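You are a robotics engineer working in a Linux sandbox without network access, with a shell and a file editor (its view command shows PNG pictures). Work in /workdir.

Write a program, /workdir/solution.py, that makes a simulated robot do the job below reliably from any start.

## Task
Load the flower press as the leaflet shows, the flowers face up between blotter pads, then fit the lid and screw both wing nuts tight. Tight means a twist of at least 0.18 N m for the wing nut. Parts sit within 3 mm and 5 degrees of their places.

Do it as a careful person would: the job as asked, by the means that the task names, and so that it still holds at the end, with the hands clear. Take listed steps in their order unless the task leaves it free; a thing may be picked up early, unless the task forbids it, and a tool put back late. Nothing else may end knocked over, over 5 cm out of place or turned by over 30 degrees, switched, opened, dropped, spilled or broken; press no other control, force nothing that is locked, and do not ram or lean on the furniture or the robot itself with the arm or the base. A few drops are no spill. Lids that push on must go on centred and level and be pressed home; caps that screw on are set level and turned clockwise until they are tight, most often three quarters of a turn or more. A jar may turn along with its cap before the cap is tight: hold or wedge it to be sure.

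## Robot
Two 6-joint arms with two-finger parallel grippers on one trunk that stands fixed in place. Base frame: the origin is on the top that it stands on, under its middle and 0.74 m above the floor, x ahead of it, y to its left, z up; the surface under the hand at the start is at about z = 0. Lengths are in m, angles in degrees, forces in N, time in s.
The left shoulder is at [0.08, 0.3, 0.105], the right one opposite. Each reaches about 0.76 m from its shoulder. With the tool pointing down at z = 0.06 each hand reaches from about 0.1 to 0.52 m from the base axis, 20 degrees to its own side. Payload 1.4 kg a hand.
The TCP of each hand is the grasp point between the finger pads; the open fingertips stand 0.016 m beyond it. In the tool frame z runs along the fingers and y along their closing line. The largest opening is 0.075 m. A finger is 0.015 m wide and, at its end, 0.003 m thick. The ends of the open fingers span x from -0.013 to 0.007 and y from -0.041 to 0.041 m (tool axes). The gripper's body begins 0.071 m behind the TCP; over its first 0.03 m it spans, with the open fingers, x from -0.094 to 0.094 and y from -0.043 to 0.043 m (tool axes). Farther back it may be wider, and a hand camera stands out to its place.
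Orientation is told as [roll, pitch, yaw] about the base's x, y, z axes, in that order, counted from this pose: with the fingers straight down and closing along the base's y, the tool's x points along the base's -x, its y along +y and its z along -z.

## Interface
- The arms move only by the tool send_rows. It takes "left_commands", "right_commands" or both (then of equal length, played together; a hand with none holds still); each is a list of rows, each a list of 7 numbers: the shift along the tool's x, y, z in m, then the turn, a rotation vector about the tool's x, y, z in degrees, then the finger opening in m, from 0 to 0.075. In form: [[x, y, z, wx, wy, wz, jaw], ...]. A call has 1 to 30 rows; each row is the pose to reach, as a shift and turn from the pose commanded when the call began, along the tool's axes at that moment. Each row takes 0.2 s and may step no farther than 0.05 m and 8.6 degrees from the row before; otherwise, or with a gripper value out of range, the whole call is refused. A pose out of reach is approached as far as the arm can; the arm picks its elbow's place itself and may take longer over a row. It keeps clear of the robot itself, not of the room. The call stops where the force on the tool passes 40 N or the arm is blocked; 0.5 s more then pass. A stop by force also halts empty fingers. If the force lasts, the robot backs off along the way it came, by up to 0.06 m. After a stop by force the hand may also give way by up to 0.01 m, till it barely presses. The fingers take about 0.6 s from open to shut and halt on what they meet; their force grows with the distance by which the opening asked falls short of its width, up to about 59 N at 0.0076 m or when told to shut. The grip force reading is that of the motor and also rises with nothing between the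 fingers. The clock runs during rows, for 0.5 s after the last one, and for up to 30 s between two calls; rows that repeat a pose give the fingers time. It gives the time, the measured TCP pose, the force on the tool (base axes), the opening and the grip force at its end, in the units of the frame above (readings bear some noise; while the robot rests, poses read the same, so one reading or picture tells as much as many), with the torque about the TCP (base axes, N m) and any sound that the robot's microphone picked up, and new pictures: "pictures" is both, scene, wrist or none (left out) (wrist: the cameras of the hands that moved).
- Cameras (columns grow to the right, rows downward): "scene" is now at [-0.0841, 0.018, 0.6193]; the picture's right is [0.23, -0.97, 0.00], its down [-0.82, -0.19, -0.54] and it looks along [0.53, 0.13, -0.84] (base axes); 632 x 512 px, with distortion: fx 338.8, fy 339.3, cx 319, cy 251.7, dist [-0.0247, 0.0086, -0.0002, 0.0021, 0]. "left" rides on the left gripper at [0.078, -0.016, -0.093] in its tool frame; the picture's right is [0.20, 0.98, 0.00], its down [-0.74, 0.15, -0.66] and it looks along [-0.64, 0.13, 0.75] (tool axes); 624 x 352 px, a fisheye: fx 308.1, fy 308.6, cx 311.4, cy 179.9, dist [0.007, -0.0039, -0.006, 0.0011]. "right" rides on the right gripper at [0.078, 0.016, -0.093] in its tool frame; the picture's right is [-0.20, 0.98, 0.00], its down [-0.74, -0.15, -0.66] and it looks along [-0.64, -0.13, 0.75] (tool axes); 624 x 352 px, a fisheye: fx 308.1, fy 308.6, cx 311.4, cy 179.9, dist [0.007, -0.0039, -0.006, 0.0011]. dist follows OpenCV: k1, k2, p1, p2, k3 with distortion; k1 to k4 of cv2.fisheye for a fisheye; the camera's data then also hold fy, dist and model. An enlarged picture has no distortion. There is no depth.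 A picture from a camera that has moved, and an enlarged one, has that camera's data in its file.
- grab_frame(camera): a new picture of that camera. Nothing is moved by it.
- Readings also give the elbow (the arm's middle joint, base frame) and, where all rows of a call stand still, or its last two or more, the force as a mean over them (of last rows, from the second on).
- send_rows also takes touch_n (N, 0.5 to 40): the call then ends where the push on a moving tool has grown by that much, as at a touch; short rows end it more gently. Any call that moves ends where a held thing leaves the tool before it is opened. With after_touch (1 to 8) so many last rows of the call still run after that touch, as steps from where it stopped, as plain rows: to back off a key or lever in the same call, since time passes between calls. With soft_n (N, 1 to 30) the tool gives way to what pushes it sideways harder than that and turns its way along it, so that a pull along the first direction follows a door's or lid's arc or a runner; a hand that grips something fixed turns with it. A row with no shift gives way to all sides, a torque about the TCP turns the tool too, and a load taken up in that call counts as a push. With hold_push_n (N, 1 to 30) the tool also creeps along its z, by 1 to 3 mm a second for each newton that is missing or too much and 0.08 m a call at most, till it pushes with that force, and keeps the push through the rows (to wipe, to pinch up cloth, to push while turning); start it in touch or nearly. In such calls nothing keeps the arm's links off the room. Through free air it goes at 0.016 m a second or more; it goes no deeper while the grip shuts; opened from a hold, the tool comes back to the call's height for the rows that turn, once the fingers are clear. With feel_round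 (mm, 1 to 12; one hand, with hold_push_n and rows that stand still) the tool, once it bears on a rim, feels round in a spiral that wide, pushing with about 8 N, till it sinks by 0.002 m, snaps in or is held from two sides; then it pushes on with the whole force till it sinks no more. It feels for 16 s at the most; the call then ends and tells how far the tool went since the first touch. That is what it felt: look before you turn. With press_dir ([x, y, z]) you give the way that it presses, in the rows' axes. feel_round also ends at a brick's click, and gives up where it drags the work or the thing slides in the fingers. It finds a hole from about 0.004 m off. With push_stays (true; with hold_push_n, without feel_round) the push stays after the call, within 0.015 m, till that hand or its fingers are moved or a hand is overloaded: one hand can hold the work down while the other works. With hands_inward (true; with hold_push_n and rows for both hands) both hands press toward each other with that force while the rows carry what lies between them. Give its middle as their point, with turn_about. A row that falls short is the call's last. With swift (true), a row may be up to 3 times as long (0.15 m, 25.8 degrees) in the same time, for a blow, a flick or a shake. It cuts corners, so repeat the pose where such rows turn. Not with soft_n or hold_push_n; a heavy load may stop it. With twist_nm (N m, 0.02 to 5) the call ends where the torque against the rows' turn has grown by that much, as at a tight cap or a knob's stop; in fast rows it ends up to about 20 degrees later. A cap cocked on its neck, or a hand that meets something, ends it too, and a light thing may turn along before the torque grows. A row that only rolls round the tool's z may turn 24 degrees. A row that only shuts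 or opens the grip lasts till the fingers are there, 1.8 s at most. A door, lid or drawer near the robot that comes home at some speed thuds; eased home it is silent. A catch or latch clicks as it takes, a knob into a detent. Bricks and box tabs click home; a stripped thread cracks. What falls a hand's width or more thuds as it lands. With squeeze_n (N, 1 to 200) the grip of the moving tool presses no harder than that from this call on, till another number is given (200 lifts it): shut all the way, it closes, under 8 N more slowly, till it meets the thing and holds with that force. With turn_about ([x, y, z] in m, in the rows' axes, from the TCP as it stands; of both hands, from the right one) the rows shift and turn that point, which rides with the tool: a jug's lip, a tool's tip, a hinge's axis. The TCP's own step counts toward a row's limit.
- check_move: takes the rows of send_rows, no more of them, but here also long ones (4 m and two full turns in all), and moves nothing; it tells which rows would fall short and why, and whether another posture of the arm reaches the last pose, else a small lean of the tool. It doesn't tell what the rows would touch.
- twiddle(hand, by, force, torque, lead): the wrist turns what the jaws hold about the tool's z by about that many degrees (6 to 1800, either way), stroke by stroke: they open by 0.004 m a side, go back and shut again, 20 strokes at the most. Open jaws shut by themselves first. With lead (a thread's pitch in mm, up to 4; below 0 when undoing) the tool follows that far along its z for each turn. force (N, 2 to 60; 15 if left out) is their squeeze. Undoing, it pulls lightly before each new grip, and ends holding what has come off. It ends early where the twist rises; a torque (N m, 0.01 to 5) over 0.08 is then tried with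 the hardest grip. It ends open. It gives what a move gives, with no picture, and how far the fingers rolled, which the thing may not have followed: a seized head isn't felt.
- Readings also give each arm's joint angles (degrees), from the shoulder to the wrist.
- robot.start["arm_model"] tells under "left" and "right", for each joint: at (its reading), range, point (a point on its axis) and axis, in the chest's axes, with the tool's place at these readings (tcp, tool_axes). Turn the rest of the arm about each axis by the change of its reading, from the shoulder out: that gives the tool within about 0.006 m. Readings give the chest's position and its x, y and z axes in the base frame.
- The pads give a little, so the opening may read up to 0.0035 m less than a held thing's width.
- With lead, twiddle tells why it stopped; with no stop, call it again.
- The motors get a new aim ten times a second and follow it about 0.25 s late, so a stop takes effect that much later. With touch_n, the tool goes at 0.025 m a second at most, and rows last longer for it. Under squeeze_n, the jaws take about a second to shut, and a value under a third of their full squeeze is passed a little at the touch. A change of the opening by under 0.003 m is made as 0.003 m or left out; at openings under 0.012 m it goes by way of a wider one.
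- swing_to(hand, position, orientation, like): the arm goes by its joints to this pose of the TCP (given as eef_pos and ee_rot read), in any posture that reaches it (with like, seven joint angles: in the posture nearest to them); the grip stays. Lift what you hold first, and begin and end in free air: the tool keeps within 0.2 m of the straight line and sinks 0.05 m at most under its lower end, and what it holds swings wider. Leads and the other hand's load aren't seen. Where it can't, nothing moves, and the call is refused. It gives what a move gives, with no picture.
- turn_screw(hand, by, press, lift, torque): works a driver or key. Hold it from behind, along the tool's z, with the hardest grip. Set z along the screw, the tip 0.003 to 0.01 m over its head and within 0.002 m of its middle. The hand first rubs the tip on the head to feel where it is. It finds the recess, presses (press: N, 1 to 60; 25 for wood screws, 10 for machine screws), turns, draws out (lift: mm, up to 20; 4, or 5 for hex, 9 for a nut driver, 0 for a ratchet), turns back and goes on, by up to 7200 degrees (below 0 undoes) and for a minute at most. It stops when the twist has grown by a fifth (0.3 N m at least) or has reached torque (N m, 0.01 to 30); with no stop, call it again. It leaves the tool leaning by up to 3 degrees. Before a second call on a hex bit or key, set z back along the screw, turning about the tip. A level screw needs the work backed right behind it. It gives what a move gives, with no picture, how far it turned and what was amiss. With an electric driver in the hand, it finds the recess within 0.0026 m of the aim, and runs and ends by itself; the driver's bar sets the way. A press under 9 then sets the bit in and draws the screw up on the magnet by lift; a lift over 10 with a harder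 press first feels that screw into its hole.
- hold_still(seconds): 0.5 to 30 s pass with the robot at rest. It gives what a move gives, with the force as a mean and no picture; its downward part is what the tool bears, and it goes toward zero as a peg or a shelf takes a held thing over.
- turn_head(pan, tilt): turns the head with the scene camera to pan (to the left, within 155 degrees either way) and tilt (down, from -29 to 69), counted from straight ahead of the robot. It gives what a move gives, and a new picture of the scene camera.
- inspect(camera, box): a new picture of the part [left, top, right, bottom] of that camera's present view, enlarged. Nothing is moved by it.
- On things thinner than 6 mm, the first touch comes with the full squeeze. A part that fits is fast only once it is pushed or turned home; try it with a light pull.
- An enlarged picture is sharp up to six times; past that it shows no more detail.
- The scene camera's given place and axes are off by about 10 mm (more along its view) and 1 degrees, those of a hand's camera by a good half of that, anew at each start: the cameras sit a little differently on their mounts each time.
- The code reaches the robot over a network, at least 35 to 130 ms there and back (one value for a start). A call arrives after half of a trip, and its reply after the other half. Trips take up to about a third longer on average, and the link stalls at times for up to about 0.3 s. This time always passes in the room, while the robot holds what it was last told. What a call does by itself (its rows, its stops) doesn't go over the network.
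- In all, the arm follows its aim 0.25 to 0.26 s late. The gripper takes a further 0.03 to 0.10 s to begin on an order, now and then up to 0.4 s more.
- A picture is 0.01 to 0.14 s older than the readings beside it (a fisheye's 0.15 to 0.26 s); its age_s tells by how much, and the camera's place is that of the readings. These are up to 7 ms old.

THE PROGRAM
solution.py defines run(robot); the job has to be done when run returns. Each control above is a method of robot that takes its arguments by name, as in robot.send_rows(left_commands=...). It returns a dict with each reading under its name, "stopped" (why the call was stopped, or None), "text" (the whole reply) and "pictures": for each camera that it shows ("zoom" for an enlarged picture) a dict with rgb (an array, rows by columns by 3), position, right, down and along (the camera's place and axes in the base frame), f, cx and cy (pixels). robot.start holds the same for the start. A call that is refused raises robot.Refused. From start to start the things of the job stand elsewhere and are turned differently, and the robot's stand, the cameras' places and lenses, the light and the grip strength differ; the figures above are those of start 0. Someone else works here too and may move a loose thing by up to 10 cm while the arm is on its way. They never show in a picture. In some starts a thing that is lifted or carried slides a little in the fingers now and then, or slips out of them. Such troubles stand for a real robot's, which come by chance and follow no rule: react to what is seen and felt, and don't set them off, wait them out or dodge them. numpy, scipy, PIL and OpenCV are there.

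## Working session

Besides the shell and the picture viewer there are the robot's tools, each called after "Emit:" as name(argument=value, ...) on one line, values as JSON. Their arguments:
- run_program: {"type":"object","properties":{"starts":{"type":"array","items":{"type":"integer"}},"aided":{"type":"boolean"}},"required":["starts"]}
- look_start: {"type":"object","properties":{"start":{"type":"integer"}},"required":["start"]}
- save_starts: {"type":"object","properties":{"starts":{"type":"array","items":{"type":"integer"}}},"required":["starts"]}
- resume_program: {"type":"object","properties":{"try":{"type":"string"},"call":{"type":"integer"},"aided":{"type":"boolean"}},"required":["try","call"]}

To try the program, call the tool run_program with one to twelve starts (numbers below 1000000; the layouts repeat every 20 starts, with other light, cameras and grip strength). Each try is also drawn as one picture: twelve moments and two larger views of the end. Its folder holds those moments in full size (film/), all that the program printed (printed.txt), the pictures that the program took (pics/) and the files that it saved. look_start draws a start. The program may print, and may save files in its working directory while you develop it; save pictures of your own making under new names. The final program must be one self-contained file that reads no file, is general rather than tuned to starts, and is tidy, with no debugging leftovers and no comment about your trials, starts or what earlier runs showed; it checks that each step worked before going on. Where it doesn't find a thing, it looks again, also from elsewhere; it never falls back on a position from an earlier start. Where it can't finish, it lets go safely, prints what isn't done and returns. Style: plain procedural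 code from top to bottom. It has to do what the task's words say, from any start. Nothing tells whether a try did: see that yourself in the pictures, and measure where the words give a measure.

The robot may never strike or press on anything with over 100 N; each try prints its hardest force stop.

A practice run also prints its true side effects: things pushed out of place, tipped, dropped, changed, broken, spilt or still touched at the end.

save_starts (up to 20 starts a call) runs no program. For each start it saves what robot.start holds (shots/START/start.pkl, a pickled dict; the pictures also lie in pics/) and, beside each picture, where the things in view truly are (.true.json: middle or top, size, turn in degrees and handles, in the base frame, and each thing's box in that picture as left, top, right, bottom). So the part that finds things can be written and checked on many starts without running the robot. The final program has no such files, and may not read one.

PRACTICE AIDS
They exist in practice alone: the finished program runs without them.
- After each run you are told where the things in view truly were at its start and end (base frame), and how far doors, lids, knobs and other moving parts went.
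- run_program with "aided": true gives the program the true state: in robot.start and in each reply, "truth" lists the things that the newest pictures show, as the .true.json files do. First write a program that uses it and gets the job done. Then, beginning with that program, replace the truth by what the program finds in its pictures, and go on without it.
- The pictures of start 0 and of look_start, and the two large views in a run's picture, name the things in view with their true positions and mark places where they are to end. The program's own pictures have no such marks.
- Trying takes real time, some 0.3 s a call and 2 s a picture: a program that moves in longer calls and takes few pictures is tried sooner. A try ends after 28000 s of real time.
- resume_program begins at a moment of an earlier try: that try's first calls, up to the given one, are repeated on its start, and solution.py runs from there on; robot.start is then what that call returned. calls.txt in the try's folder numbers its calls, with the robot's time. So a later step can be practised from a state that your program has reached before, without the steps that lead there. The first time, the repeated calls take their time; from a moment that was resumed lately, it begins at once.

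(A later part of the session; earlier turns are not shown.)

```bash
cd /workdir; cat src/70_flowers.py src/90_run.py
```

```text
# ---------------------------------------------------------------- flowers

LYING = (0.006, 0.006, 0.005, 20 * DEG, 20 * DEG, 1e-3)
LEVEL = (0.004, 0.004, 0.0002, 0.5 * DEG, 0.5 * DEG, 1e-3)
LAID = (0.004, 0.004, 0.0003, 10 * DEG, 10 * DEG, 1e-3)
PINCHED = (0.004, 0.004, 0.001, 8 * DEG, 8 * DEG, 1e-3)
FLOWER_MIDDLE = np.array([0, 0, FLOWER_H / 2])
FLOWER_SQUEEZE = 3
LEANS = np.arange(0, 31, 5) * DEG
SCOOP_LEAN, FLIP_LEAN, SCOOP_AHEAD = 40 * DEG, -65 * DEG, (-0.0012, 0, 0.001)


def is_scooping(T):
    return tilt(T) > (LEANS[-1] + SCOOP_LEAN) / 2


def hide_bolts(view, above_z):
    for x in (-BOLT_X, BOLT_X):
        hide(view, apply(job.press, box_corners(0.0035, 0.0035, above_z - RESTING_TOP["base"],
                                                BOLT_TOP - RESTING_TOP["base"]) + (x, 0, 0)))


def flower_view(arm, T):
    view = hand_view(arm, box_corners(0.04, 0.04, -0.008, 0.015) + T[:3, 3])
    hide_bolts(view, T[2, 3] + FLOWER_H)
    return view


def see_flower(arm, colour, T, spread):
    """Fits a loose flower near this pose in a close picture from a hand."""
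    view = flower_view(arm, T)
    near = spots(view, colour, T[:3, 3], (0.022, 0.022), T[2, 3] + 0.005, 0.017, 0.3)
    fit = fit_flower(view, colour, pose(T[:3, :3], np.r_[near[0].p[:2], T[2, 3]]), spread) if near else None
    keep("flower", view, T0=T, T=fit and fit.T, colour=colour)
    if fit:
        dbg("see", colour, "%.2f %.2f" % (fit.cover, fit.snug), fit.face_down, fit.anchored, mm(gap(fit.T, T)[:3]), mm(fit.T[:3, 3]), "tilt %.0f" % (tilt(fit.T) / DEG))
    if fit is None or fit.cover < 0.8 or fit.snug < (0.4 if fit.anchored else 0.6):
        raise Mishap("the flower is no longer where it was")
    z = min((0, BOARD_TOP, RESTING_TOP["lid"], RESTING_TOP["pad"], job.top), key=lambda z: abs(z - fit.T[2, 3]))
    if tilt(fit.T) < 8 * DEG and abs(z - fit.T[2, 3]) < 0.0035 and not is_scooping(tool(arm)):
        fit.T = fit_flower(view, colour, pose(p=np.r_[fit.T[:2, 3], z]), LEVEL).T
    return fit


def flower_in_hand(arm, colour, hold):
    """Looks how the held flower, which the fingers squash a little, sits in the hand now."""
    if arm.width < 0.02:
        raise Mishap("the flower slipped out")
    T, across = tool(arm) @ hold, hold[1, :3]
    view = flower_view(arm, T)
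    fit = fit_flower(view, colour, T, PINCHED, np.eye(3) - np.outer(across, across) * (1 - arm.width / FLOWER_R / 2))
    keep("heldflower", view, T0=T, T=fit.T, colour=colour, hold=hold, width=arm.width)
    dbg("in hand %.2f %.2f" % (fit.cover, fit.snug), fit.face_down, fit.anchored, mm(gap(fit.T, T)))
    return inverse(tool(arm)) @ fit.T if fit.cover > 0.75 and fit.snug > (0.3 if fit.anchored else 0.6) else hold


def flower_grip(arm, flower, T, face_down=False):
    """The way in which a hand takes a flower: a tilted one across its slope, one face down with a far lean."""
    tilted, middle, now = tilt(T) > 8 * DEG, apply(T, FLOWER_MIDDLE), facing(tool(arm))
    tip_z = max(BOARD_TOP + 0.0005, middle[2] - 0.003) if tilted else T[2, 3] + 0.002
    close, failures = apart(tool(arm)[:3, 3], middle) < 0.04, failures_at(middle, arm.name)

    def dislike(yaw):
        slope = abs(T[:3, 2] @ (-np.sin(yaw), np.cos(yaw), 0)) * tilted
        return (12 * slope + 0.5 * close * abs(wrap(yaw - now)) + 0.6 * failures
                + 0.2 * min(failures, 1) * np.cos(2 * yaw + 2 * failures))

    if face_down and not tilted:
        scoop = easiest_grip(arm, middle, tip_z - 0.0007, FLOWER_JAW, [SCOOP_LEAN], flower, dislike)
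        if scoop is not None and scoop.cost < 5:
            scoop.T = scoop.T @ pose(p=SCOOP_AHEAD)
            return scoop
    return easiest_grip(arm, middle, tip_z, FLOWER_JAW, LEANS, flower, dislike)


def look_at_flower(arm, flower):
    """Takes the hand over a flower; gives the flower's fit and the pose in which to take it."""
    fit = Bag(T=pose(p=flower.p - FLOWER_MIDDLE), face_down=False)
    for looks in range(4):
        grip = flower_grip(arm, flower, fit.T, fit.face_down)
        if grip is None:
            raise Mishap("the flower lies out of reach")
        if looks == 3 or looks and np.linalg.norm(gap(grip.T, tool(arm))[3:]) < 12 * DEG:
            return fit, grip.T
        travel(arm, above(arm, grip.T, 0.03), None if apart(tool(arm)[:3, 3], flower.p) > 0.04 else 0,
               exact=True, jaw=FLOWER_JAW)
        fit = see_flower(arm, flower.kind, fit.T, LAID if flower.p[2] > job.top else LYING)
        flower.p = apply(fit.T, FLOWER_MIDDLE)


def pinch_flower(arm, T):
    """Shuts the fingers lightly on a flower; gives its pose in the hand."""
    width = set_jaw(arm, 0.0, squeeze_n=FLOWER_SQUEEZE)
    dbg("width", width, arm.reply[arm.name + "_grasp_force"])
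    if not 0.026 < width < 0.042:
        raise Mishap("the flower was not gripped")
    hold = inverse(tool(arm)) @ T
    hold[1, 3] -= apply(hold, FLOWER_MIDDLE)[1]
    return hold


def flower_goal(hold, place, R):
    """The tool's pose, with these axes, in which the held flower hangs just over a place."""
    rim = apply(hold, np.vstack([ring(0.017, 0), ring(0.017, FLOWER_H)]))
    lowest = (np.vstack([rim, box_corners(0.005, 0.02, 0, TIP)]) @ R.T)[:, 2].min()
    return pose(R, np.r_[place[:2] - (R @ apply(hold, FLOWER_MIDDLE))[:2], place[2] + 0.0012 - lowest])


def set_flower_down(arm, colour, hold, place, R, tolerance):
    """Carries the held flower to a place, with the hand's axes R, and lets it go there."""
    carry(arm, above(arm, flower_goal(hold, place, R), 0.018))
    hold = flower_in_hand(arm, colour, hold)
    approach(arm, flower_goal(hold, place, R), tolerance)
    set_jaw(arm, FLOWER_JAW - 0.004)
    move(arm, [raised(tool(arm), 0.02)], 0.008)


def pass_flower(arm, colour, hold):
    """Lays the held flower flat on the board where the left hand can take it straight."""
    place, goal = place_to_unload(arm)
    set_flower_down(arm, colour, hold, place, goal[:3, :3], 0.002)
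    job.things.append(Bag(kind=colour, p=place + FLOWER_MIDDLE, score=1.0))


def fetch_flower(flower, place):
    """Brings a flower to its place on the pad, or first to where the left hand can take it straight.

    Tells whether the pad is to be looked at again.
    """
    grips = [flower_grip(arm, flower, pose(p=flower.p - FLOWER_MIDDLE)) for arm in job.arms]
    grips = grips[:1] if flower.p[2] > job.top and grips[0] else grips
    arm = min(filter(None, grips), default=Bag(arm=job.left),
              key=lambda grip: grip.cost + 0.3 * (grip.arm is job.right)).arm
    dbg("flower", flower.kind, flower.p, "%.2f" % flower.score, arm.name, [g and round(float(g.cost), 1) for g in grips], len(job.things))
    try:
        park(job.right if arm is job.left else job.left)
        fit, grip = look_at_flower(arm, flower)
        approach(arm, grip, 0.0009 if is_scooping(grip) else 0.0014, 0.014)
        hold = pinch_flower(arm, fit.T)
        job.things = [thing for thing in job.things if thing is not flower]
        if arm is job.left and tilt(hold) < 6 * DEG and tilt(grip) < 3 * DEG and not fit.face_down:
            set_flower_down(arm, flower.kind, hold, place, hand_axes(heading(job.press)), 0.0007)
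            return True
        if is_scooping(grip):
            tip_over(arm, FLIP_LEAN, FLOWER_R)
            park(arm)
        else:
            pass_flower(arm, flower.kind, hold)
        return flower.p[2] > job.top
    except Mishap as mishap:
        dbg("MISHAP", mishap)
        job.failures.append((flower.p, arm.name))
        job.things = [thing for thing in job.things if thing is not flower]
        put_aside(arm)
        return True


def look_at_layer(colour):
    """Looks at the top pad; gives the places that are still empty and the flowers that lie amiss."""
    view, top = look_at_press(), raised(job.press, job.stack)
    near = [spot.p for spot in spots(view, colour, top[:3, 3], (0.12, 0.12), top[2, 3] + 0.005, 0.017, 0.45)
            if np.all(np.abs(apply(inverse(top), spot.p)[:2]) < SLAB["pad"][:2])]
    bare = Bag(**vars(view))
    for p in near:
        hide(bare, flower_cloud() * 1.1 + p - FLOWER_MIDDLE)
    pad = fit_top(bare, "pad")
    dbg("pad %.2f" % pad.share, pad.count, mm(gap(pad.T, top)))
    if pad.share > 0.6:
        top = nudged(top, gap(pad.T, top) * (0.5, 0.5, 1, 0, 0, 0.5))
    places = [apply(top, (k * SPOT_PITCH, 0, 0)) for k in (-1, 1, 0)]
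    job.top, job.layer, strays = top[2, 3], [], []
    hide_bolts(view, job.top + FLOWER_H)
    for p in near:
        fit = fit_flower(view, colour, pose(p=np.r_[p[:2], job.top]), LAID)
        flower = Bag(kind=colour, p=apply(fit.T, FLOWER_MIDDLE), score=1.0)
        off = min(apart(flower.p, place) for place in places)
        dbg("  laid %.2f %.2f" % (fit.cover, fit.snug), fit.face_down, fit.anchored, mm(apply(inverse(top), flower.p)[:2]), "tilt %.0f" % (tilt(fit.T) / DEG))
        if off < 0.0018 and tilt(fit.T) < 18 * DEG and not fit.face_down:
            job.layer.append(flower)
        elif off < 0.015 or fit.cover > 0.75 and not failures_at(flower.p) > 2:
            strays.append(flower)
    job.wanted[colour] = 3 - len(job.layer)
    return [place for place in places if all(apart(flower.p, place) > 0.01 for flower in job.layer)], strays


def add_flowers(colour):
    """Lays three flowers of a colour on the top pad, and sets right any that lie amiss."""
    changed = True
    for _ in attempts(24, "the %s flowers could not all be laid" % colour):
        try:
            if changed:
                empty, strays = look_at_layer(colour)
            if not empty:
                return
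            if strays:
                job.things += strays
                fetch_flower(strays[0], min(empty, key=lambda place: apart(place, strays[0].p)))
                job.things = [thing for thing in job.things if all(thing is not stray for stray in strays)]
            else:
                changed = fetch_flower(find_thing(colour), empty[0])
        except Mishap as mishap:
            dbg("MISHAP outer", mishap)
            for arm in job.arms:
                back_off(arm)


# ---------------------------------------------------------------- the job

def take_stock():
    """Notes where the kit lies, once the arms are calibrated."""
    job.stack, job.top, job.top_kind = 0.0, RESTING_TOP["base"], "base"
    job.layer, job.things, job.nuts_on, job.failures = [], [], {}, []
    job.wanted = {**{colour: 3 for colour in LAYERS}, "nut": 2}
    base, lid = (next(mark.T for mark in job.marks if mark.kind == kind) for kind in ("base", "lid"))
    set_press(base)
    job.slabs = {"lid": [lid], "pad": [fit.T for fit in find_slabs(scene_view, "pad", 4, [base, lid])]}
    places = np.array([T[:2, 3] for T in [base, lid, *job.slabs["pad"]]])
    job.back = places[:, 0].max() + 0.047, places[:, 1].min() - 0.25
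    survey(scene_view)
    map_board()


def get_ready(robot):
    set_up(robot)
    first_survey()
    calibrate()
    take_stock()


def check_press():
    """Makes sure that the lid lies level on the full stack, with a nut down on each end and no flower outside."""
    view = look_at_press()
    for side, nut in job.nuts_on.items():
        see_nut(view, level(*bolt_tip(side)[:2], nut.z, 0), THREADED, floors=[nut.z])
    fit = fit_top(view, "lid")
    dbg("end lid %.2f" % fit.share, mm(gap(fit.T, raised(job.press, job.stack))))
    if fit.share < 0.6 or tilt(fit.T) > 4 * DEG:
        raise Trouble("the lid does not lie level")
    hide(view, apply(job.press, box_corners(0.105, 0.02, job.stack, job.stack + 0.02)))
    if any(spots(view, colour, job.press[:3, 3], (0.12, 0.12), BOARD_TOP + 0.005, 0.017, 0.5) for colour in LAYERS):
        raise Trouble("a flower has come out of the press")


def withdraw():
    """Lets go of everything and takes both hands clear."""
    for arm in getattr(job, "arms", ()):
        try:
            if not arm.parked:
                back_off(arm)
                park(arm)
        except (Mishap, job.robot.Refused):
            print("The %s hand could not be taken all the way aside." % arm.name)


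def run(robot):
    steps = [("finding the kit", get_ready, robot)]
    for colour in LAYERS:
        steps += [("the pad under the %s flowers" % colour, add_slab, "pad"),
                  ("the %s flowers" % colour, add_flowers, colour)]
    steps += [("the top pad", add_slab, "pad"), ("the lid", add_slab, "lid"), ("the wing nuts", add_nuts),
              ("the last check", check_press)]
    for index, (_, step, *arguments) in enumerate(steps):
        try:
            step(*arguments)
        except (Trouble, Mishap, robot.Refused) as trouble:
            print("Stopped: %s. Not done: %s." % (trouble, ", ".join(name for name, *_ in steps[index:])))
            break
    else:
        print("The press is loaded and both wing nuts are tight.")
    withdraw()
```

```bash
cd /workdir; cat src/55_bench.py src/60_slabs.py
```

```text
# ---------------------------------------------------------------- what lies on the bench

def lookouts():
    """Ways to look at the bench, each more thorough than the last; they take points and give a view."""
    yield scene_view
    for arm in job.arms:
        park(arm)
    yield scene_view
    for arm, places in ((job.left, ((0.4, 0.1), (0.18, 0.05), (0.45, 0.35), (0.25, 0.45))),
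                        (job.right, ((0.42, -0.1), (0.25, -0.1), (0.35, -0.3)))):
        for place in places:
            goal = leaned(arm, view_pose(arm, np.r_[place, 0], azimuth(arm, place), 10 * DEG, height=0.15), 30 * DEG)
            if goal is not None:
                travel(arm, goal, exact=True, jaw=OPEN)
                yield lambda points: hand_view(arm, points)
        park(arm)


def survey(look):
    """Brings the lists of loose flowers and nuts up to date wherever the bench can be seen."""
    centre, half = np.array([0.33, 0.06, 0.0]), (0.28, 0.42)
    view = look(box_corners(*half, 0, 0.02) + centre)
    hide(view, apply(job.press, box_corners(0.1, 0.028, 0, job.stack + FLOWER_H * bool(job.layer))))
    for side in job.nuts_on:
        hide(view, apply(job.press, box_corners(0.02, 0.02, job.stack, job.stack + 0.03) + (side * BOLT_X, 0, 0)))
    seen = []
    for kind, count in job.wanted.items():
        found = (spots(view, "brass", centre, half, 0.015, 0.009, 0.25) if kind == "nut"
                 else spots(view, kind, centre, half, 0.013, 0.017, 0.35))
        found = [spot for spot in found if spot.p[0] < job.back[0] + 0.04 and failures_at(spot.p) < 6
                 and all(apart(spot.p, thing.p) > 0.026 for thing in seen if kind == "nut")]
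        seen += [Bag(kind=kind, **vars(spot)) for spot in found[:count]]
    hidden = [thing for thing in job.things if all(apart(thing.p, other.p) > 0.03 for other in seen)
              and sample(view.clear, project(view, ring(0.025, 0, 8) + thing.p)[:, None]).min() < 0.5]
    job.things = seen + hidden
    keep("survey", view, things=job.things)


def failures_at(place, arm=None):
    return sum(apart(place, other) < 0.02 and arm in (None, name) for other, name in job.failures)


def find_thing(kind):
    """The loose flower of this colour, or the nut, that is easiest to take."""
    def doubt(thing):
        return failures_at(thing.p) + 10 * max(0, (0.35 if kind == "nut" else 0.62) - thing.score)

    best = None
    for patience, look in enumerate(lookouts()):
        survey(look)
        best = min((thing for thing in job.things if thing.kind == kind), default=None,
                   key=lambda thing: apart(thing.p, job.left.points[0]) + 0.2 * doubt(thing))
        if best is not None and doubt(best) <= 3 * patience:
            return best
    if best is None:
        raise Trouble("no %s was found" % (kind if kind == "nut" else kind + " flower"))
    return best


def map_board():
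    """Notes the places that lie well within the spread of the kit, and so on its board."""
    places = [thing.p[:2] for thing in job.things if thing.score > 0.6] + [mark.T[:2, 3] for mark in job.marks]
    places += [T[:2, 3] for T in job.slabs["pad"]]
    hull = cv2.convexHull(np.array(places, np.float32))
    grid = ground_grid(np.mean(places, 0), 0.3, 0.3, BOARD_TOP, 0.005).reshape(-1, 3)
    job.board = grid[[cv2.pointPolygonTest(hull, (float(x), float(y)), True) > 0.022 for x, y, _ in grid]]


def slab_points(kind, z):
    length, width, _ = SLAB[kind]
    return np.array([(x, y, z) for x in np.linspace(-length, length, 19) for y in np.linspace(-width, width, 7)])


def bolt_tip(side):
    return apply(job.press, (side * BOLT_X, 0, BOLT_TOP - RESTING_TOP["base"]))


def bolt_distance(place):
    return min(apart(place, bolt_tip(side)) for side in (-1, 1))


def obstacles(ignore=None):
    """Points all over what stands on the bench."""
    points = [job.bolts, apply(job.press, np.vstack([slab_points("base", 0), slab_points("pad", job.stack)]))]
    points += [apply(T, slab_points(kind, 0)) for kind, poses in job.slabs.items() for T in poses]
    points += [apply(job.press, ring(0.017, BOLT_TOP - 0.005, 16) + (side * BOLT_X, 0, 0)) for side in job.nuts_on]
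    for thing in job.things + job.layer:
        if thing is not ignore:
            radius, z = (0.016, 0.008) if thing.kind == "nut" else (FLOWER_R, 0.004)
            points += [ring(radius, z, 16) + thing.p, ring(radius / 2, z, 6) + thing.p]
    return np.vstack(points)


def hand_gap(T, jaw, points):
    """How near a hand comes to these points; what lies between the open fingers counts as clear."""
    x, y, z = apply(inverse(T), points[points[:, 2] > apply(T, HAND_CORNERS)[:, 2].min() - 0.002]).T
    up, aside = TIP - z, np.abs(y)
    body = np.max([np.abs(x) - 0.1, aside - 0.045, z + 0.071], 0)
    roots = np.max([np.abs(x + 0.05) - 0.045, aside - jaw / 2 - 0.03, z + 0.055], 0)
    fingers = np.max([-up, x - 0.007, -0.8 * (x + 0.005 + 0.7 * up), 0.012 - aside, aside - jaw / 2 - 0.003 - 0.27 * up], 0)
    return np.min([body, roots, fingers], initial=1.0)


def leaflet_gap(arm, T, jaw):
    """How near a hand and its wrist come to the leaflet, which leans away behind the kit."""
    wrist = apply(T, WRIST)
    motor = wrist - 0.016 * UP + 0.11 * unit((wrist - arm.points[0]) * [1, 1, 0])
    corners = [(x, side * (jaw / 2 + 0.03), -0.055) for x in (-0.094, 0.0) for side in (-1, 1)] + [(0.1, 0, -0.075)]
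    x, y, z = np.vstack([apply(T, corners), motor]).T
    return np.maximum(0.82 * (job.back[0] + 0.7 * z - x), job.back[1] - y).min()


def crowding(arm, T, jaw, points):
    """A cost that grows as a hand in this pose gets close to other things."""
    near, leaflet = hand_gap(T, jaw, points), leaflet_gap(arm, T, jaw)
    bolts = hand_gap(T, jaw, job.bolts) - 0.008 * (arm is job.right)
    return sum(slope * max(0, room - gap_) for gap_, room, slope in
               ((near, 0.008, 100), (near, 0.002, 500), (bolts, 0.005, 500), (leaflet, 0.018, 150),
                (leaflet, 0.006, 500)))


def free_places():
    """Places on the board with what speaks against each; first those that are clear and near both hands."""
    room = cKDTree(obstacles()[:, :2]).query(job.board[:, :2])[0]
    far = np.max([np.linalg.norm(job.board[:, :2] - arm.points[0][:2], axis=1) for arm in job.arms], 0)
    press = np.maximum(np.abs(apply(inverse(job.press), job.board))[:, :2] - SLAB["base"][:2], 0)
    cost = (far + 30 * np.maximum(0, far - 0.44) + 80 * np.maximum(0, 0.04 - room)
            + 20 * np.maximum(0, 0.07 - np.linalg.norm(press, axis=1))
            + 0.2 * np.array([failures_at(place) for place in job.board]))
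    for _ in range(10):
        place = job.board[cost.argmin()]
        yield place, cost.min()
        cost[np.linalg.norm(job.board - place, axis=1) < 0.02] += 100


def hand_over(place, tip_z, yaw, lean=0.0):
    """The tool's pose with the lowest corners of its fingertips at a height, round a place."""
    R = hand_axes(yaw, lean)
    grip = np.r_[place[:2], tip_z + 0.003 + 0.005 * np.sin(abs(lean))]
    return pose(R, grip - R @ (0, 0, TIP - 0.003))


def first_in_reach(arm, options, margin=6 * DEG):
    """The cheapest of these grips that the arm can take and lift from; or None."""
    return next((grip for grip in sorted(options, key=lambda grip: grip.cost)
                 if all(reach(arm, raised(grip.T, dz), margin) is not None for dz in (0.035, 0))), None)


def easiest_grip(arm, place, tip_z, jaw, leans, ignore=None, dislike=lambda yaw: 0.0):
    """The best pose for a hand round a place, with its cost; or None."""
    points, way, options = obstacles(ignore), azimuth(arm, place), []
    for turn in np.arange(-120, 121, 5) * DEG:
        for lean in leans:
            T = hand_over(place, tip_z, way + turn, lean)
            cost = 0.1 * abs(turn) + 2 * lean + 0.8 * (lean > 0 or arm is job.right) + dislike(way + turn)
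            options.append(Bag(T=T, arm=arm, cost=cost + crowding(arm, T, jaw, points)))
    return first_in_reach(arm, options)


def place_to_unload(arm, dislike=lambda yaw: 0.0):
    """A clear place for what a hand holds, from which the left hand can take it straight, and the pose there."""
    options = []
    for place, cost in free_places():
        if options and cost > min(option.cost for option in options):
            break
        grip = easiest_grip(arm, place, BOARD_TOP + 0.003, FLOWER_JAW, [lean_of(tool(arm))], dislike=dislike)
        if grip is not None:
            again = easiest_grip(job.left, place, BOARD_TOP + 0.002, FLOWER_JAW, [0.0])
            options.append(Bag(place=place, T=grip.T, cost=cost + grip.cost + (again.cost if again else 10)))
    if not options:
        raise Mishap("there is no place to put it down")
    best = min(options, key=lambda option: option.cost)
    dbg("unload at", best.place, "cost %.1f of %d" % (best.cost, len(options)))
    return best.place, best.T


def way_is_clear(arm, way):
    """Tells whether a hand keeps its distance on the way through these poses; near the ends less will do."""
    if len(in_reach(arm, way)) < len(way):
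        return False
    points, widest = obstacles(), 0.008 if arm is job.left else 0.025
    for T in (chain(arm, q)[0] for q in path_through(arm, way, 0.008)):
        room = min(widest, 0.005 + 0.3 * min(apart(T[:3, 3], end[:3, 3]) for end in (way[0], way[-1])))
        if min(hand_gap(T, arm.width, points), leaflet_gap(arm, T, arm.width),
               bolt_distance(apply(T, (0, 0, TIP))) - FLOWER_R - BOLT_R) < room:
            return False
    return True


def carry(arm, goal):
    """Takes a small thing to a pose by the lowest way that leads clear of the press and its bolts."""
    here = tool(arm)
    z = max(here[2, 3] + 0.02, goal[2, 3], 0.062)
    side = np.sign(apply(inverse(job.press), arm.points[0])[1])
    corner, gate, middle = apply(job.press, [(0.17, 0.09 * side, 0), (-0.005, 0.075 * side, 0), (-0.005, 0, 0)])
    for via in ([], [middle], [gate, middle], [corner, gate, middle], [middle, gate]) if arm is job.left else ([],):
        way = [raised(here, z - here[2, 3])] + [pose(goal[:3, :3], np.r_[p[:2], z]) for p in [*via, goal[:3, 3]]]
        if way_is_clear(arm, way):
            dbg("low way", len(via))
            return move(arm, way + [goal], step=0.025, exact=True)
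    travel(arm, goal, step=0.025, exact=True)


def lean_of(T):
    return np.arcsin(T[:3, 2] @ (np.cos(facing(T)), np.sin(facing(T)), 0))


def put_aside(arm, dislike=lambda yaw: 0.0):
    """Sets down on a clear place whatever small thing a hand still holds, and lifts the hand clear."""
    if arm.jaw == 0 and arm.width > 0.008:
        try:
            goal = place_to_unload(arm, dislike)[1]
            travel(arm, above(arm, goal, 0.018), step=0.025, exact=True)
            approach(arm, goal, 0.002)
        except Mishap:
            pass
    back_off(arm)


def tip_over(arm, lean, extent):
    """Swings the hand to a far lean, low over a clear part of the board, and lets its load fall over.

    Extent is how far the load reaches below the fingertips.
    """
    points, options = obstacles(), []
    room, board = cKDTree(points[:, :2]), cKDTree(job.board[:, :2])
    height = max(0.005 - (HAND_CORNERS @ hand_axes(0, lean).T)[:, 2].min(), extent + 0.002 + TIP * np.cos(lean))
    for place in job.board[::7]:
        for yaw in np.arange(0, 360, 15) * DEG:
            T = pose(hand_axes(yaw, lean), place + height * UP)
            landing, body, wrist = apply(T, [(0, 0, 0), (0, 0, -0.11), WRIST])
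            cost = 100 * max(0, 0.055 - room.query(landing[:2])[0]) + 10 * board.query(body[:2])[0]
            cost += failures_at(place)
            if cost < 4 and 0.16 < apart(wrist, arm.points[0]) < 0.45 and bolt_distance(wrist) > 0.11:
                options.append(Bag(T=T, cost=cost + crowding(arm, T, FLOWER_JAW, points)))
    for option in sorted(options, key=lambda option: option.cost):
        high = raised(option.T, job.travel_z - option.T[2, 3])
        upright = leaned(arm, pose(hand_axes(facing(high)), high[:3, 3]), 20 * DEG)
        if option.cost < 5 and upright is not None and all(reach(arm, T, 5 * DEG) is not None for T in (option.T, high)):
            dbg("tip over at", option.T[:3, 3], "yaw %.0f cost %.1f" % (facing(high) / DEG, option.cost))
            travel(arm, upright, step=0.025)
            move(arm, [high, raised(option.T, 0.02)], 0.02)
            move(arm, [raised(tool(arm), option.T[2, 3] - tool(arm)[2, 3])], 0.005)
            dbg("release", mm(gap(option.T, tool(arm))), arm.width, arm.reply[arm.name + "_contact_force"])
            set_jaw(arm, FLOWER_JAW)
            return move(arm, [high, upright], 0.02)
    raise Mishap("there is no room to turn it over")


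def back_off(arm):
    """Opens the fingers a little and lifts the hand clear."""
    if arm.jaw < arm.width - 0.001 or arm.jaw == 0:
        set_jaw(arm, min(OPEN, arm.width + 0.016))
    way = way_up(arm, tool(arm), job.travel_z)
    try:
        if way:
            move(arm, way, step=0.015)
    except Mishap:
        pass
    get_in_step(arm)


def attempts(count, what):
    """Counts the attempts at a step, and gives the step up after the last."""
    yield from range(count)
    raise Trouble(what)


# ---------------------------------------------------------------- the press, its pads and its lid

NEAR = (0.004, 0.004, 0.001, 0.3 * DEG, 0.3 * DEG, 2 * DEG)
ON_TOP = (0.003, 0.003, 0.003, 2 * DEG, 2 * DEG, 2 * DEG)
HELD = (0.006, 0.006, 0.004, 6 * DEG, 6 * DEG, 4 * DEG)


def set_press(T):
    """Notes the base's pose, with its x the way the left hand faces when it works there."""
    way = azimuth(job.left, T[:2, 3]) - 20 * DEG
    job.press = level(*T[:2, 3], RESTING_TOP["base"], way + wrap(heading(T) - way, np.pi))
    job.bolts = np.vstack([np.linspace(apply(job.press, (side * BOLT_X, 0, 0)), bolt_tip(side), 13) for side in (-1, 1)])


def stack_top():
    return RESTING_TOP["base"] + job.stack


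def find_press():
    """Looks for a press that has been moved, by the slab on its top."""
    for look in lookouts():
        loose = [T for poses in job.slabs.values() for T in poses]
        for fit in find_slabs(look, job.top_kind, 2, loose, stack_top(), 0.45):
            if abs(fit.T[2, 3] - stack_top()) < 0.012:
                set_press(fit.T)
                park(job.right)
                return
    raise Trouble("the press was not found")


def look_at_press():
    """Finds the base anew with the left hand's camera, and gives the view."""
    arm = job.left
    park(job.right)
    for _ in attempts(3, "the press could not be made out"):
        goal = hand_over(apply(job.press, (-0.073, -0.02, 0)), job.travel_z - TIP, heading(job.press) + 11 * DEG)
        travel(arm, leaned(arm, goal, 30 * DEG) if reach(arm, goal) is None else goal, exact=True, jaw=arm.jaw and OPEN)
        view = hand_view(arm, apply(job.press, box_corners(0.115, 0.05, -0.015, 0.075)))
        keep("press", view, T=job.press, stack=job.stack)
        rim = Bag(**vars(view))
        if job.stack:
            hide(rim, apply(job.press, box_corners(0.1, 0.028, 0, job.stack + FLOWER_H)), 4)
        for side in job.nuts_on:
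            hide(rim, apply(job.press, box_corners(0.017, 0.017, job.stack, job.stack + 0.028) + (side * BOLT_X, 0, 0)))
        for spread, searches in ((NEAR, SEARCH), (3 * np.array(NEAR), WIDE_SEARCH)):
            fit = fit_slab(rim, "base", job.press, spread, searches, bolts_from=job.stack)
            dbg("press %.2f" % fit.share, fit.count, mm(gap(fit.T, job.press)))
            if fit.share > 0.7 and fit.count > 30:
                set_press(fit.T)
                return view
        find_press()


def next_slab(kind):
    """The pose of the loose pad or lid that is to go on next."""
    if not job.slabs[kind]:
        for look in lookouts():
            job.slabs[kind] = [fit.T for fit in find_slabs(look, kind, 1, [job.press])]
            if job.slabs[kind]:
                break
        else:
            raise Trouble("the %s was not found" % kind)
        park(job.right)
    job.slabs[kind].sort(key=lambda T: -T[0, 3])
    return job.slabs[kind].pop(0)


def over_press(kind, hold, underside):
    """The tool's pose that holds the slab level and true to the bolts, with its underside at a height."""
    T = level(*job.press[:2, 3], underside + SLAB[kind][2], heading(job.press))
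    return T @ level(0, 0, 0, 0 if hold[0, 0] < 0 else np.pi) @ inverse(hold)


def slab_grip(kind, T):
    """The pose in which the left hand best takes a resting slab across its width."""
    arm, points, options = job.left, obstacles(), []
    floor = BOARD_TOP if T[2, 3] - SLAB[kind][2] > 0.004 else 0.0
    slope = np.arcsin(T[2, 0]) * (tilt(T) > 2 * DEG)
    for yaw, sense in ((heading(T), 1), (heading(T) + np.pi, -1)):
        for shift in np.arange(-0.04, 0.041, 0.01):
            for lean in np.array([0, 7, 14, 21]) * DEG:
                place = apply(T, (shift, 0, 0))
                tip_z = max(place[2] - (0.0075 if kind == "pad" else 0.0095), floor + 0.0015)
                grip = hand_over(place, tip_z, yaw, lean + sense * slope)
                hover, down = (over_press(kind, inverse(grip) @ T, z) for z in (BOLT_TOP + 0.018, stack_top()))
                cost = (20 * abs(shift) + 3 * lean + 0.1 * abs(wrap(yaw - heading(job.press)))
                        + crowding(arm, grip, OPEN, points) + crowding(arm, down, OPEN, job.bolts)
                        + 10 * (reach(arm, hover) is None))
                options.append(Bag(T=grip, cost=cost))
    grip = first_in_reach(arm, options, 4 * DEG)
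    if grip is None:
        raise Mishap("the %s lies out of reach" % kind)
    dbg("grip cost %.1f" % grip.cost, mm(apply(inverse(T), grip.T[:3, 3])), "tilt %.0f yaw %.0f" % (tilt(grip.T) / DEG, facing(grip.T) / DEG))
    return grip.T


def holds_slab(kind):
    return job.left.jaw == 0 and abs(job.left.width - 2 * SLAB[kind][1] + 0.001) < 0.004


def take_slab(kind, T):
    """Picks up a pad or the lid; gives its pose in the hand and the pose in which it was taken."""
    arm, grip = job.left, slab_grip(kind, T)
    for looks in range(3):
        travel(arm, above(arm, grip, 0.035), exact=True, jaw=OPEN)
        view = hand_view(arm, apply(T, box_corners(0.11, 0.04, -0.005, 0.005)))
        fit = search_slab(view, kind, T, LOOSE)
        keep("take_" + kind, view, T0=T, T=fit.T)
        dbg("take", kind, "%.2f" % fit.share, fit.count, mm(gap(fit.T, T)))
        if fit.share < 0.65:
            raise Mishap("the %s is no longer where it was" % kind)
        T, grip = fit.T, slab_grip(kind, fit.T)
        if np.linalg.norm(gap(grip, tool(arm))[3:]) < 20 * DEG:
            break
    approach(arm, grip, 0.0012, 0.016, span=0.04)
    set_jaw(arm, 0.0, squeeze_n=25)
    dbg("width", arm.width, arm.reply["left_grasp_force"])
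    if not holds_slab(kind):
        raise Mishap("the %s was not gripped" % kind)
    return inverse(tool(arm)) @ T, tool(arm)


def slab_in_hand(kind, hold):
    """Looks how the held slab sits in the hand now."""
    arm, tip = job.left, pose(p=(0, 0, TIP - 0.004))
    if not holds_slab(kind):
        raise Mishap("the %s slipped out" % kind)
    view, fits = hand_view(arm, apply(tool(arm) @ hold, box_corners(0.115, 0.035, -0.015, 0.015))), []
    for shift, pitch in ((0, 0), (0, 9), (0, -9), (0.012, 0), (-0.012, 0), (0, 18), (0, -18)):
        slid = nudged(tip, np.array([shift, 0, 0, 0, pitch * DEG, 0])) @ inverse(tip)
        fits.append(fit_slab(view, kind, tool(arm) @ slid @ hold, HELD, WIDE_SEARCH))
        if fits[-1].share > 0.8:
            break
    fit = max(fits, key=lambda fit: fit.share)
    keep("held_" + kind, view, T0=tool(arm) @ hold, T=fit.T)
    dbg("held", kind, "%.2f" % fit.share, fit.count, len(fits), mm(gap(fit.T, tool(arm) @ hold)))
    if fit.share < 0.6:
        raise Mishap("the %s has slid in the hand" % kind)
    return inverse(tool(arm)) @ fit.T


def swing_over(goal, **options):
    """Carries a held slab to a pose above the bolts; a wide turn is made well clear of the leaflet."""
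    arm = job.left
    here, via = tool(arm), np.r_[arm.points[0][:2] + (0.25, 0.02), TRAVEL_Z + 0.004]
    way = way_up(arm, here, via[2])
    if abs(wrap(facing(here) - facing(goal))) > 45 * DEG:
        way += in_reach(arm, [pose(here[:3, :3], via), pose(goal[:3, :3], via)])
    move(arm, way + way_up(arm, goal, TRAVEL_Z)[::-1] + [goal], 0.025, **options)


def fit_over_bolts(kind, hold):
    """Carries the held slab to the press, threads it on both bolts and sets it down."""
    arm = job.left
    swing_over(above(arm, over_press(kind, hold, BOLT_TOP + 0.003), 0.011), exact=True)
    for attempt in range(6):
        hold = slab_in_hand(kind, hold)
        aside = 0.0012 * (attempt > 1) * np.array([np.cos(attempt * np.pi / 2), np.sin(attempt * np.pi / 2), 0, 0, 0, 0])
        approach(arm, nudged(over_press(kind, hold, BOLT_TOP + 0.003), aside), 0.0005, 0.009, hold[:3, 3], BOLT_X)
        move(arm, [raised(tool(arm), -0.012)], 0.003)
        dbg("first", mm(gap(over_press(kind, hold, BOLT_TOP - 0.009) @ hold, tool(arm) @ hold)))
        hold = slab_in_hand(kind, hold)
        if apply(tool(arm) @ hold, [(x, 0, -SLAB[kind][2]) for x in (-BOLT_X, BOLT_X)])[:, 2].max() < BOLT_TOP - 0.004:
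            break
        dbg("MISSED")
        keep("scene_miss", scene_view(apply(job.press, box_corners(0.125, 0.06, -0.02, 0.08))), T=tool(arm) @ hold, press=job.press)
        move(arm, [raised(tool(arm), 0.015), above(arm, over_press(kind, hold, BOLT_TOP + 0.003), 0.011)], 0.005, exact=True)
    else:
        raise Mishap("the %s would not go over the bolts" % kind)
    bed = job.top + (0.002 if job.stack == 0 else 0.0008 + FLOWER_H * bool(job.layer))
    move(arm, [raised(tool(arm), over_press(kind, hold, bed)[2, 3] - tool(arm)[2, 3])], 0.005)
    dbg("down", mm(gap(over_press(kind, hold, bed) @ hold, tool(arm) @ hold)))
    set_jaw(arm, 0.07)
    move(arm, [raised(tool(arm), 0.015)], 0.005)


def put_back(kind, grip):
    """Takes a slab that is still in the hand back to where it was picked up."""
    try:
        if holds_slab(kind):
            swing_over(raised(grip, 0.02))
            move(job.left, [raised(grip, 0.003)], 0.005)
    except Mishap:
        pass


def fit_top(view, kind):
    """Fits the slab on top of the stack. The lid's edges do not show against the base, nor behind a nut."""
    top, view = raised(job.press, job.stack), Bag(**vars(view))
    if kind == "lid":
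        face = covered(view, [box_corners(0.1, 0.024, -0.001, 0)], top)
        view.clear = view.clear * (face | ~covered(view, [box_corners(0.108, 0.043, -0.015, 0)], job.press))
        for x in (-BOLT_X, BOLT_X):
            hide(view, apply(top, np.vstack([ring(0.017, 0.02, 12), ring(0.012, 0, 12)]) + (x, 0, 0)))
    return fit_slab(view, kind, top, ON_TOP, holes=False)


def slab_is_on(kind):
    """Looks whether a new slab lies true on the stack, and notes it if so."""
    below = job.stack
    job.stack += SLAB[kind][2] + FLOWER_H * bool(job.layer)
    fit = fit_top(look_at_press(), kind)
    off = gap(fit.T, raised(job.press, job.stack))
    dbg("on top", kind, "%.2f" % fit.share, fit.count, mm(off))
    if fit.share < 0.7 or np.abs(off[:2]).max() > 0.004 or abs(off[2]) > 0.004 or tilt(fit.T) > 3 * DEG:
        job.stack = below
        return False
    job.top, job.top_kind, job.layer = fit.T[2, 3], kind, []
    return True


def add_slab(kind):
    """Puts a pad or the lid on the stack."""
    colour = job.layer and job.layer[0].kind
    for attempt in attempts(6, "the %s could not be fitted" % kind):
        grip = None
        try:
            if attempt and colour:
                add_flowers(colour)
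            elif attempt or job.stack == 0:
                look_at_press()
            hold, grip = take_slab(kind, next_slab(kind))
            fit_over_bolts(kind, hold)
        except Mishap as mishap:
            dbg("MISHAP", mishap)
            keep("scene_mishap", scene_view(box_corners(0.2, 0.3, 0, 0.02) + (0.33, 0.2, 0)))
            if grip is not None:
                put_back(kind, grip)
            back_off(job.left)
        if grip is not None and slab_is_on(kind):
            return
```

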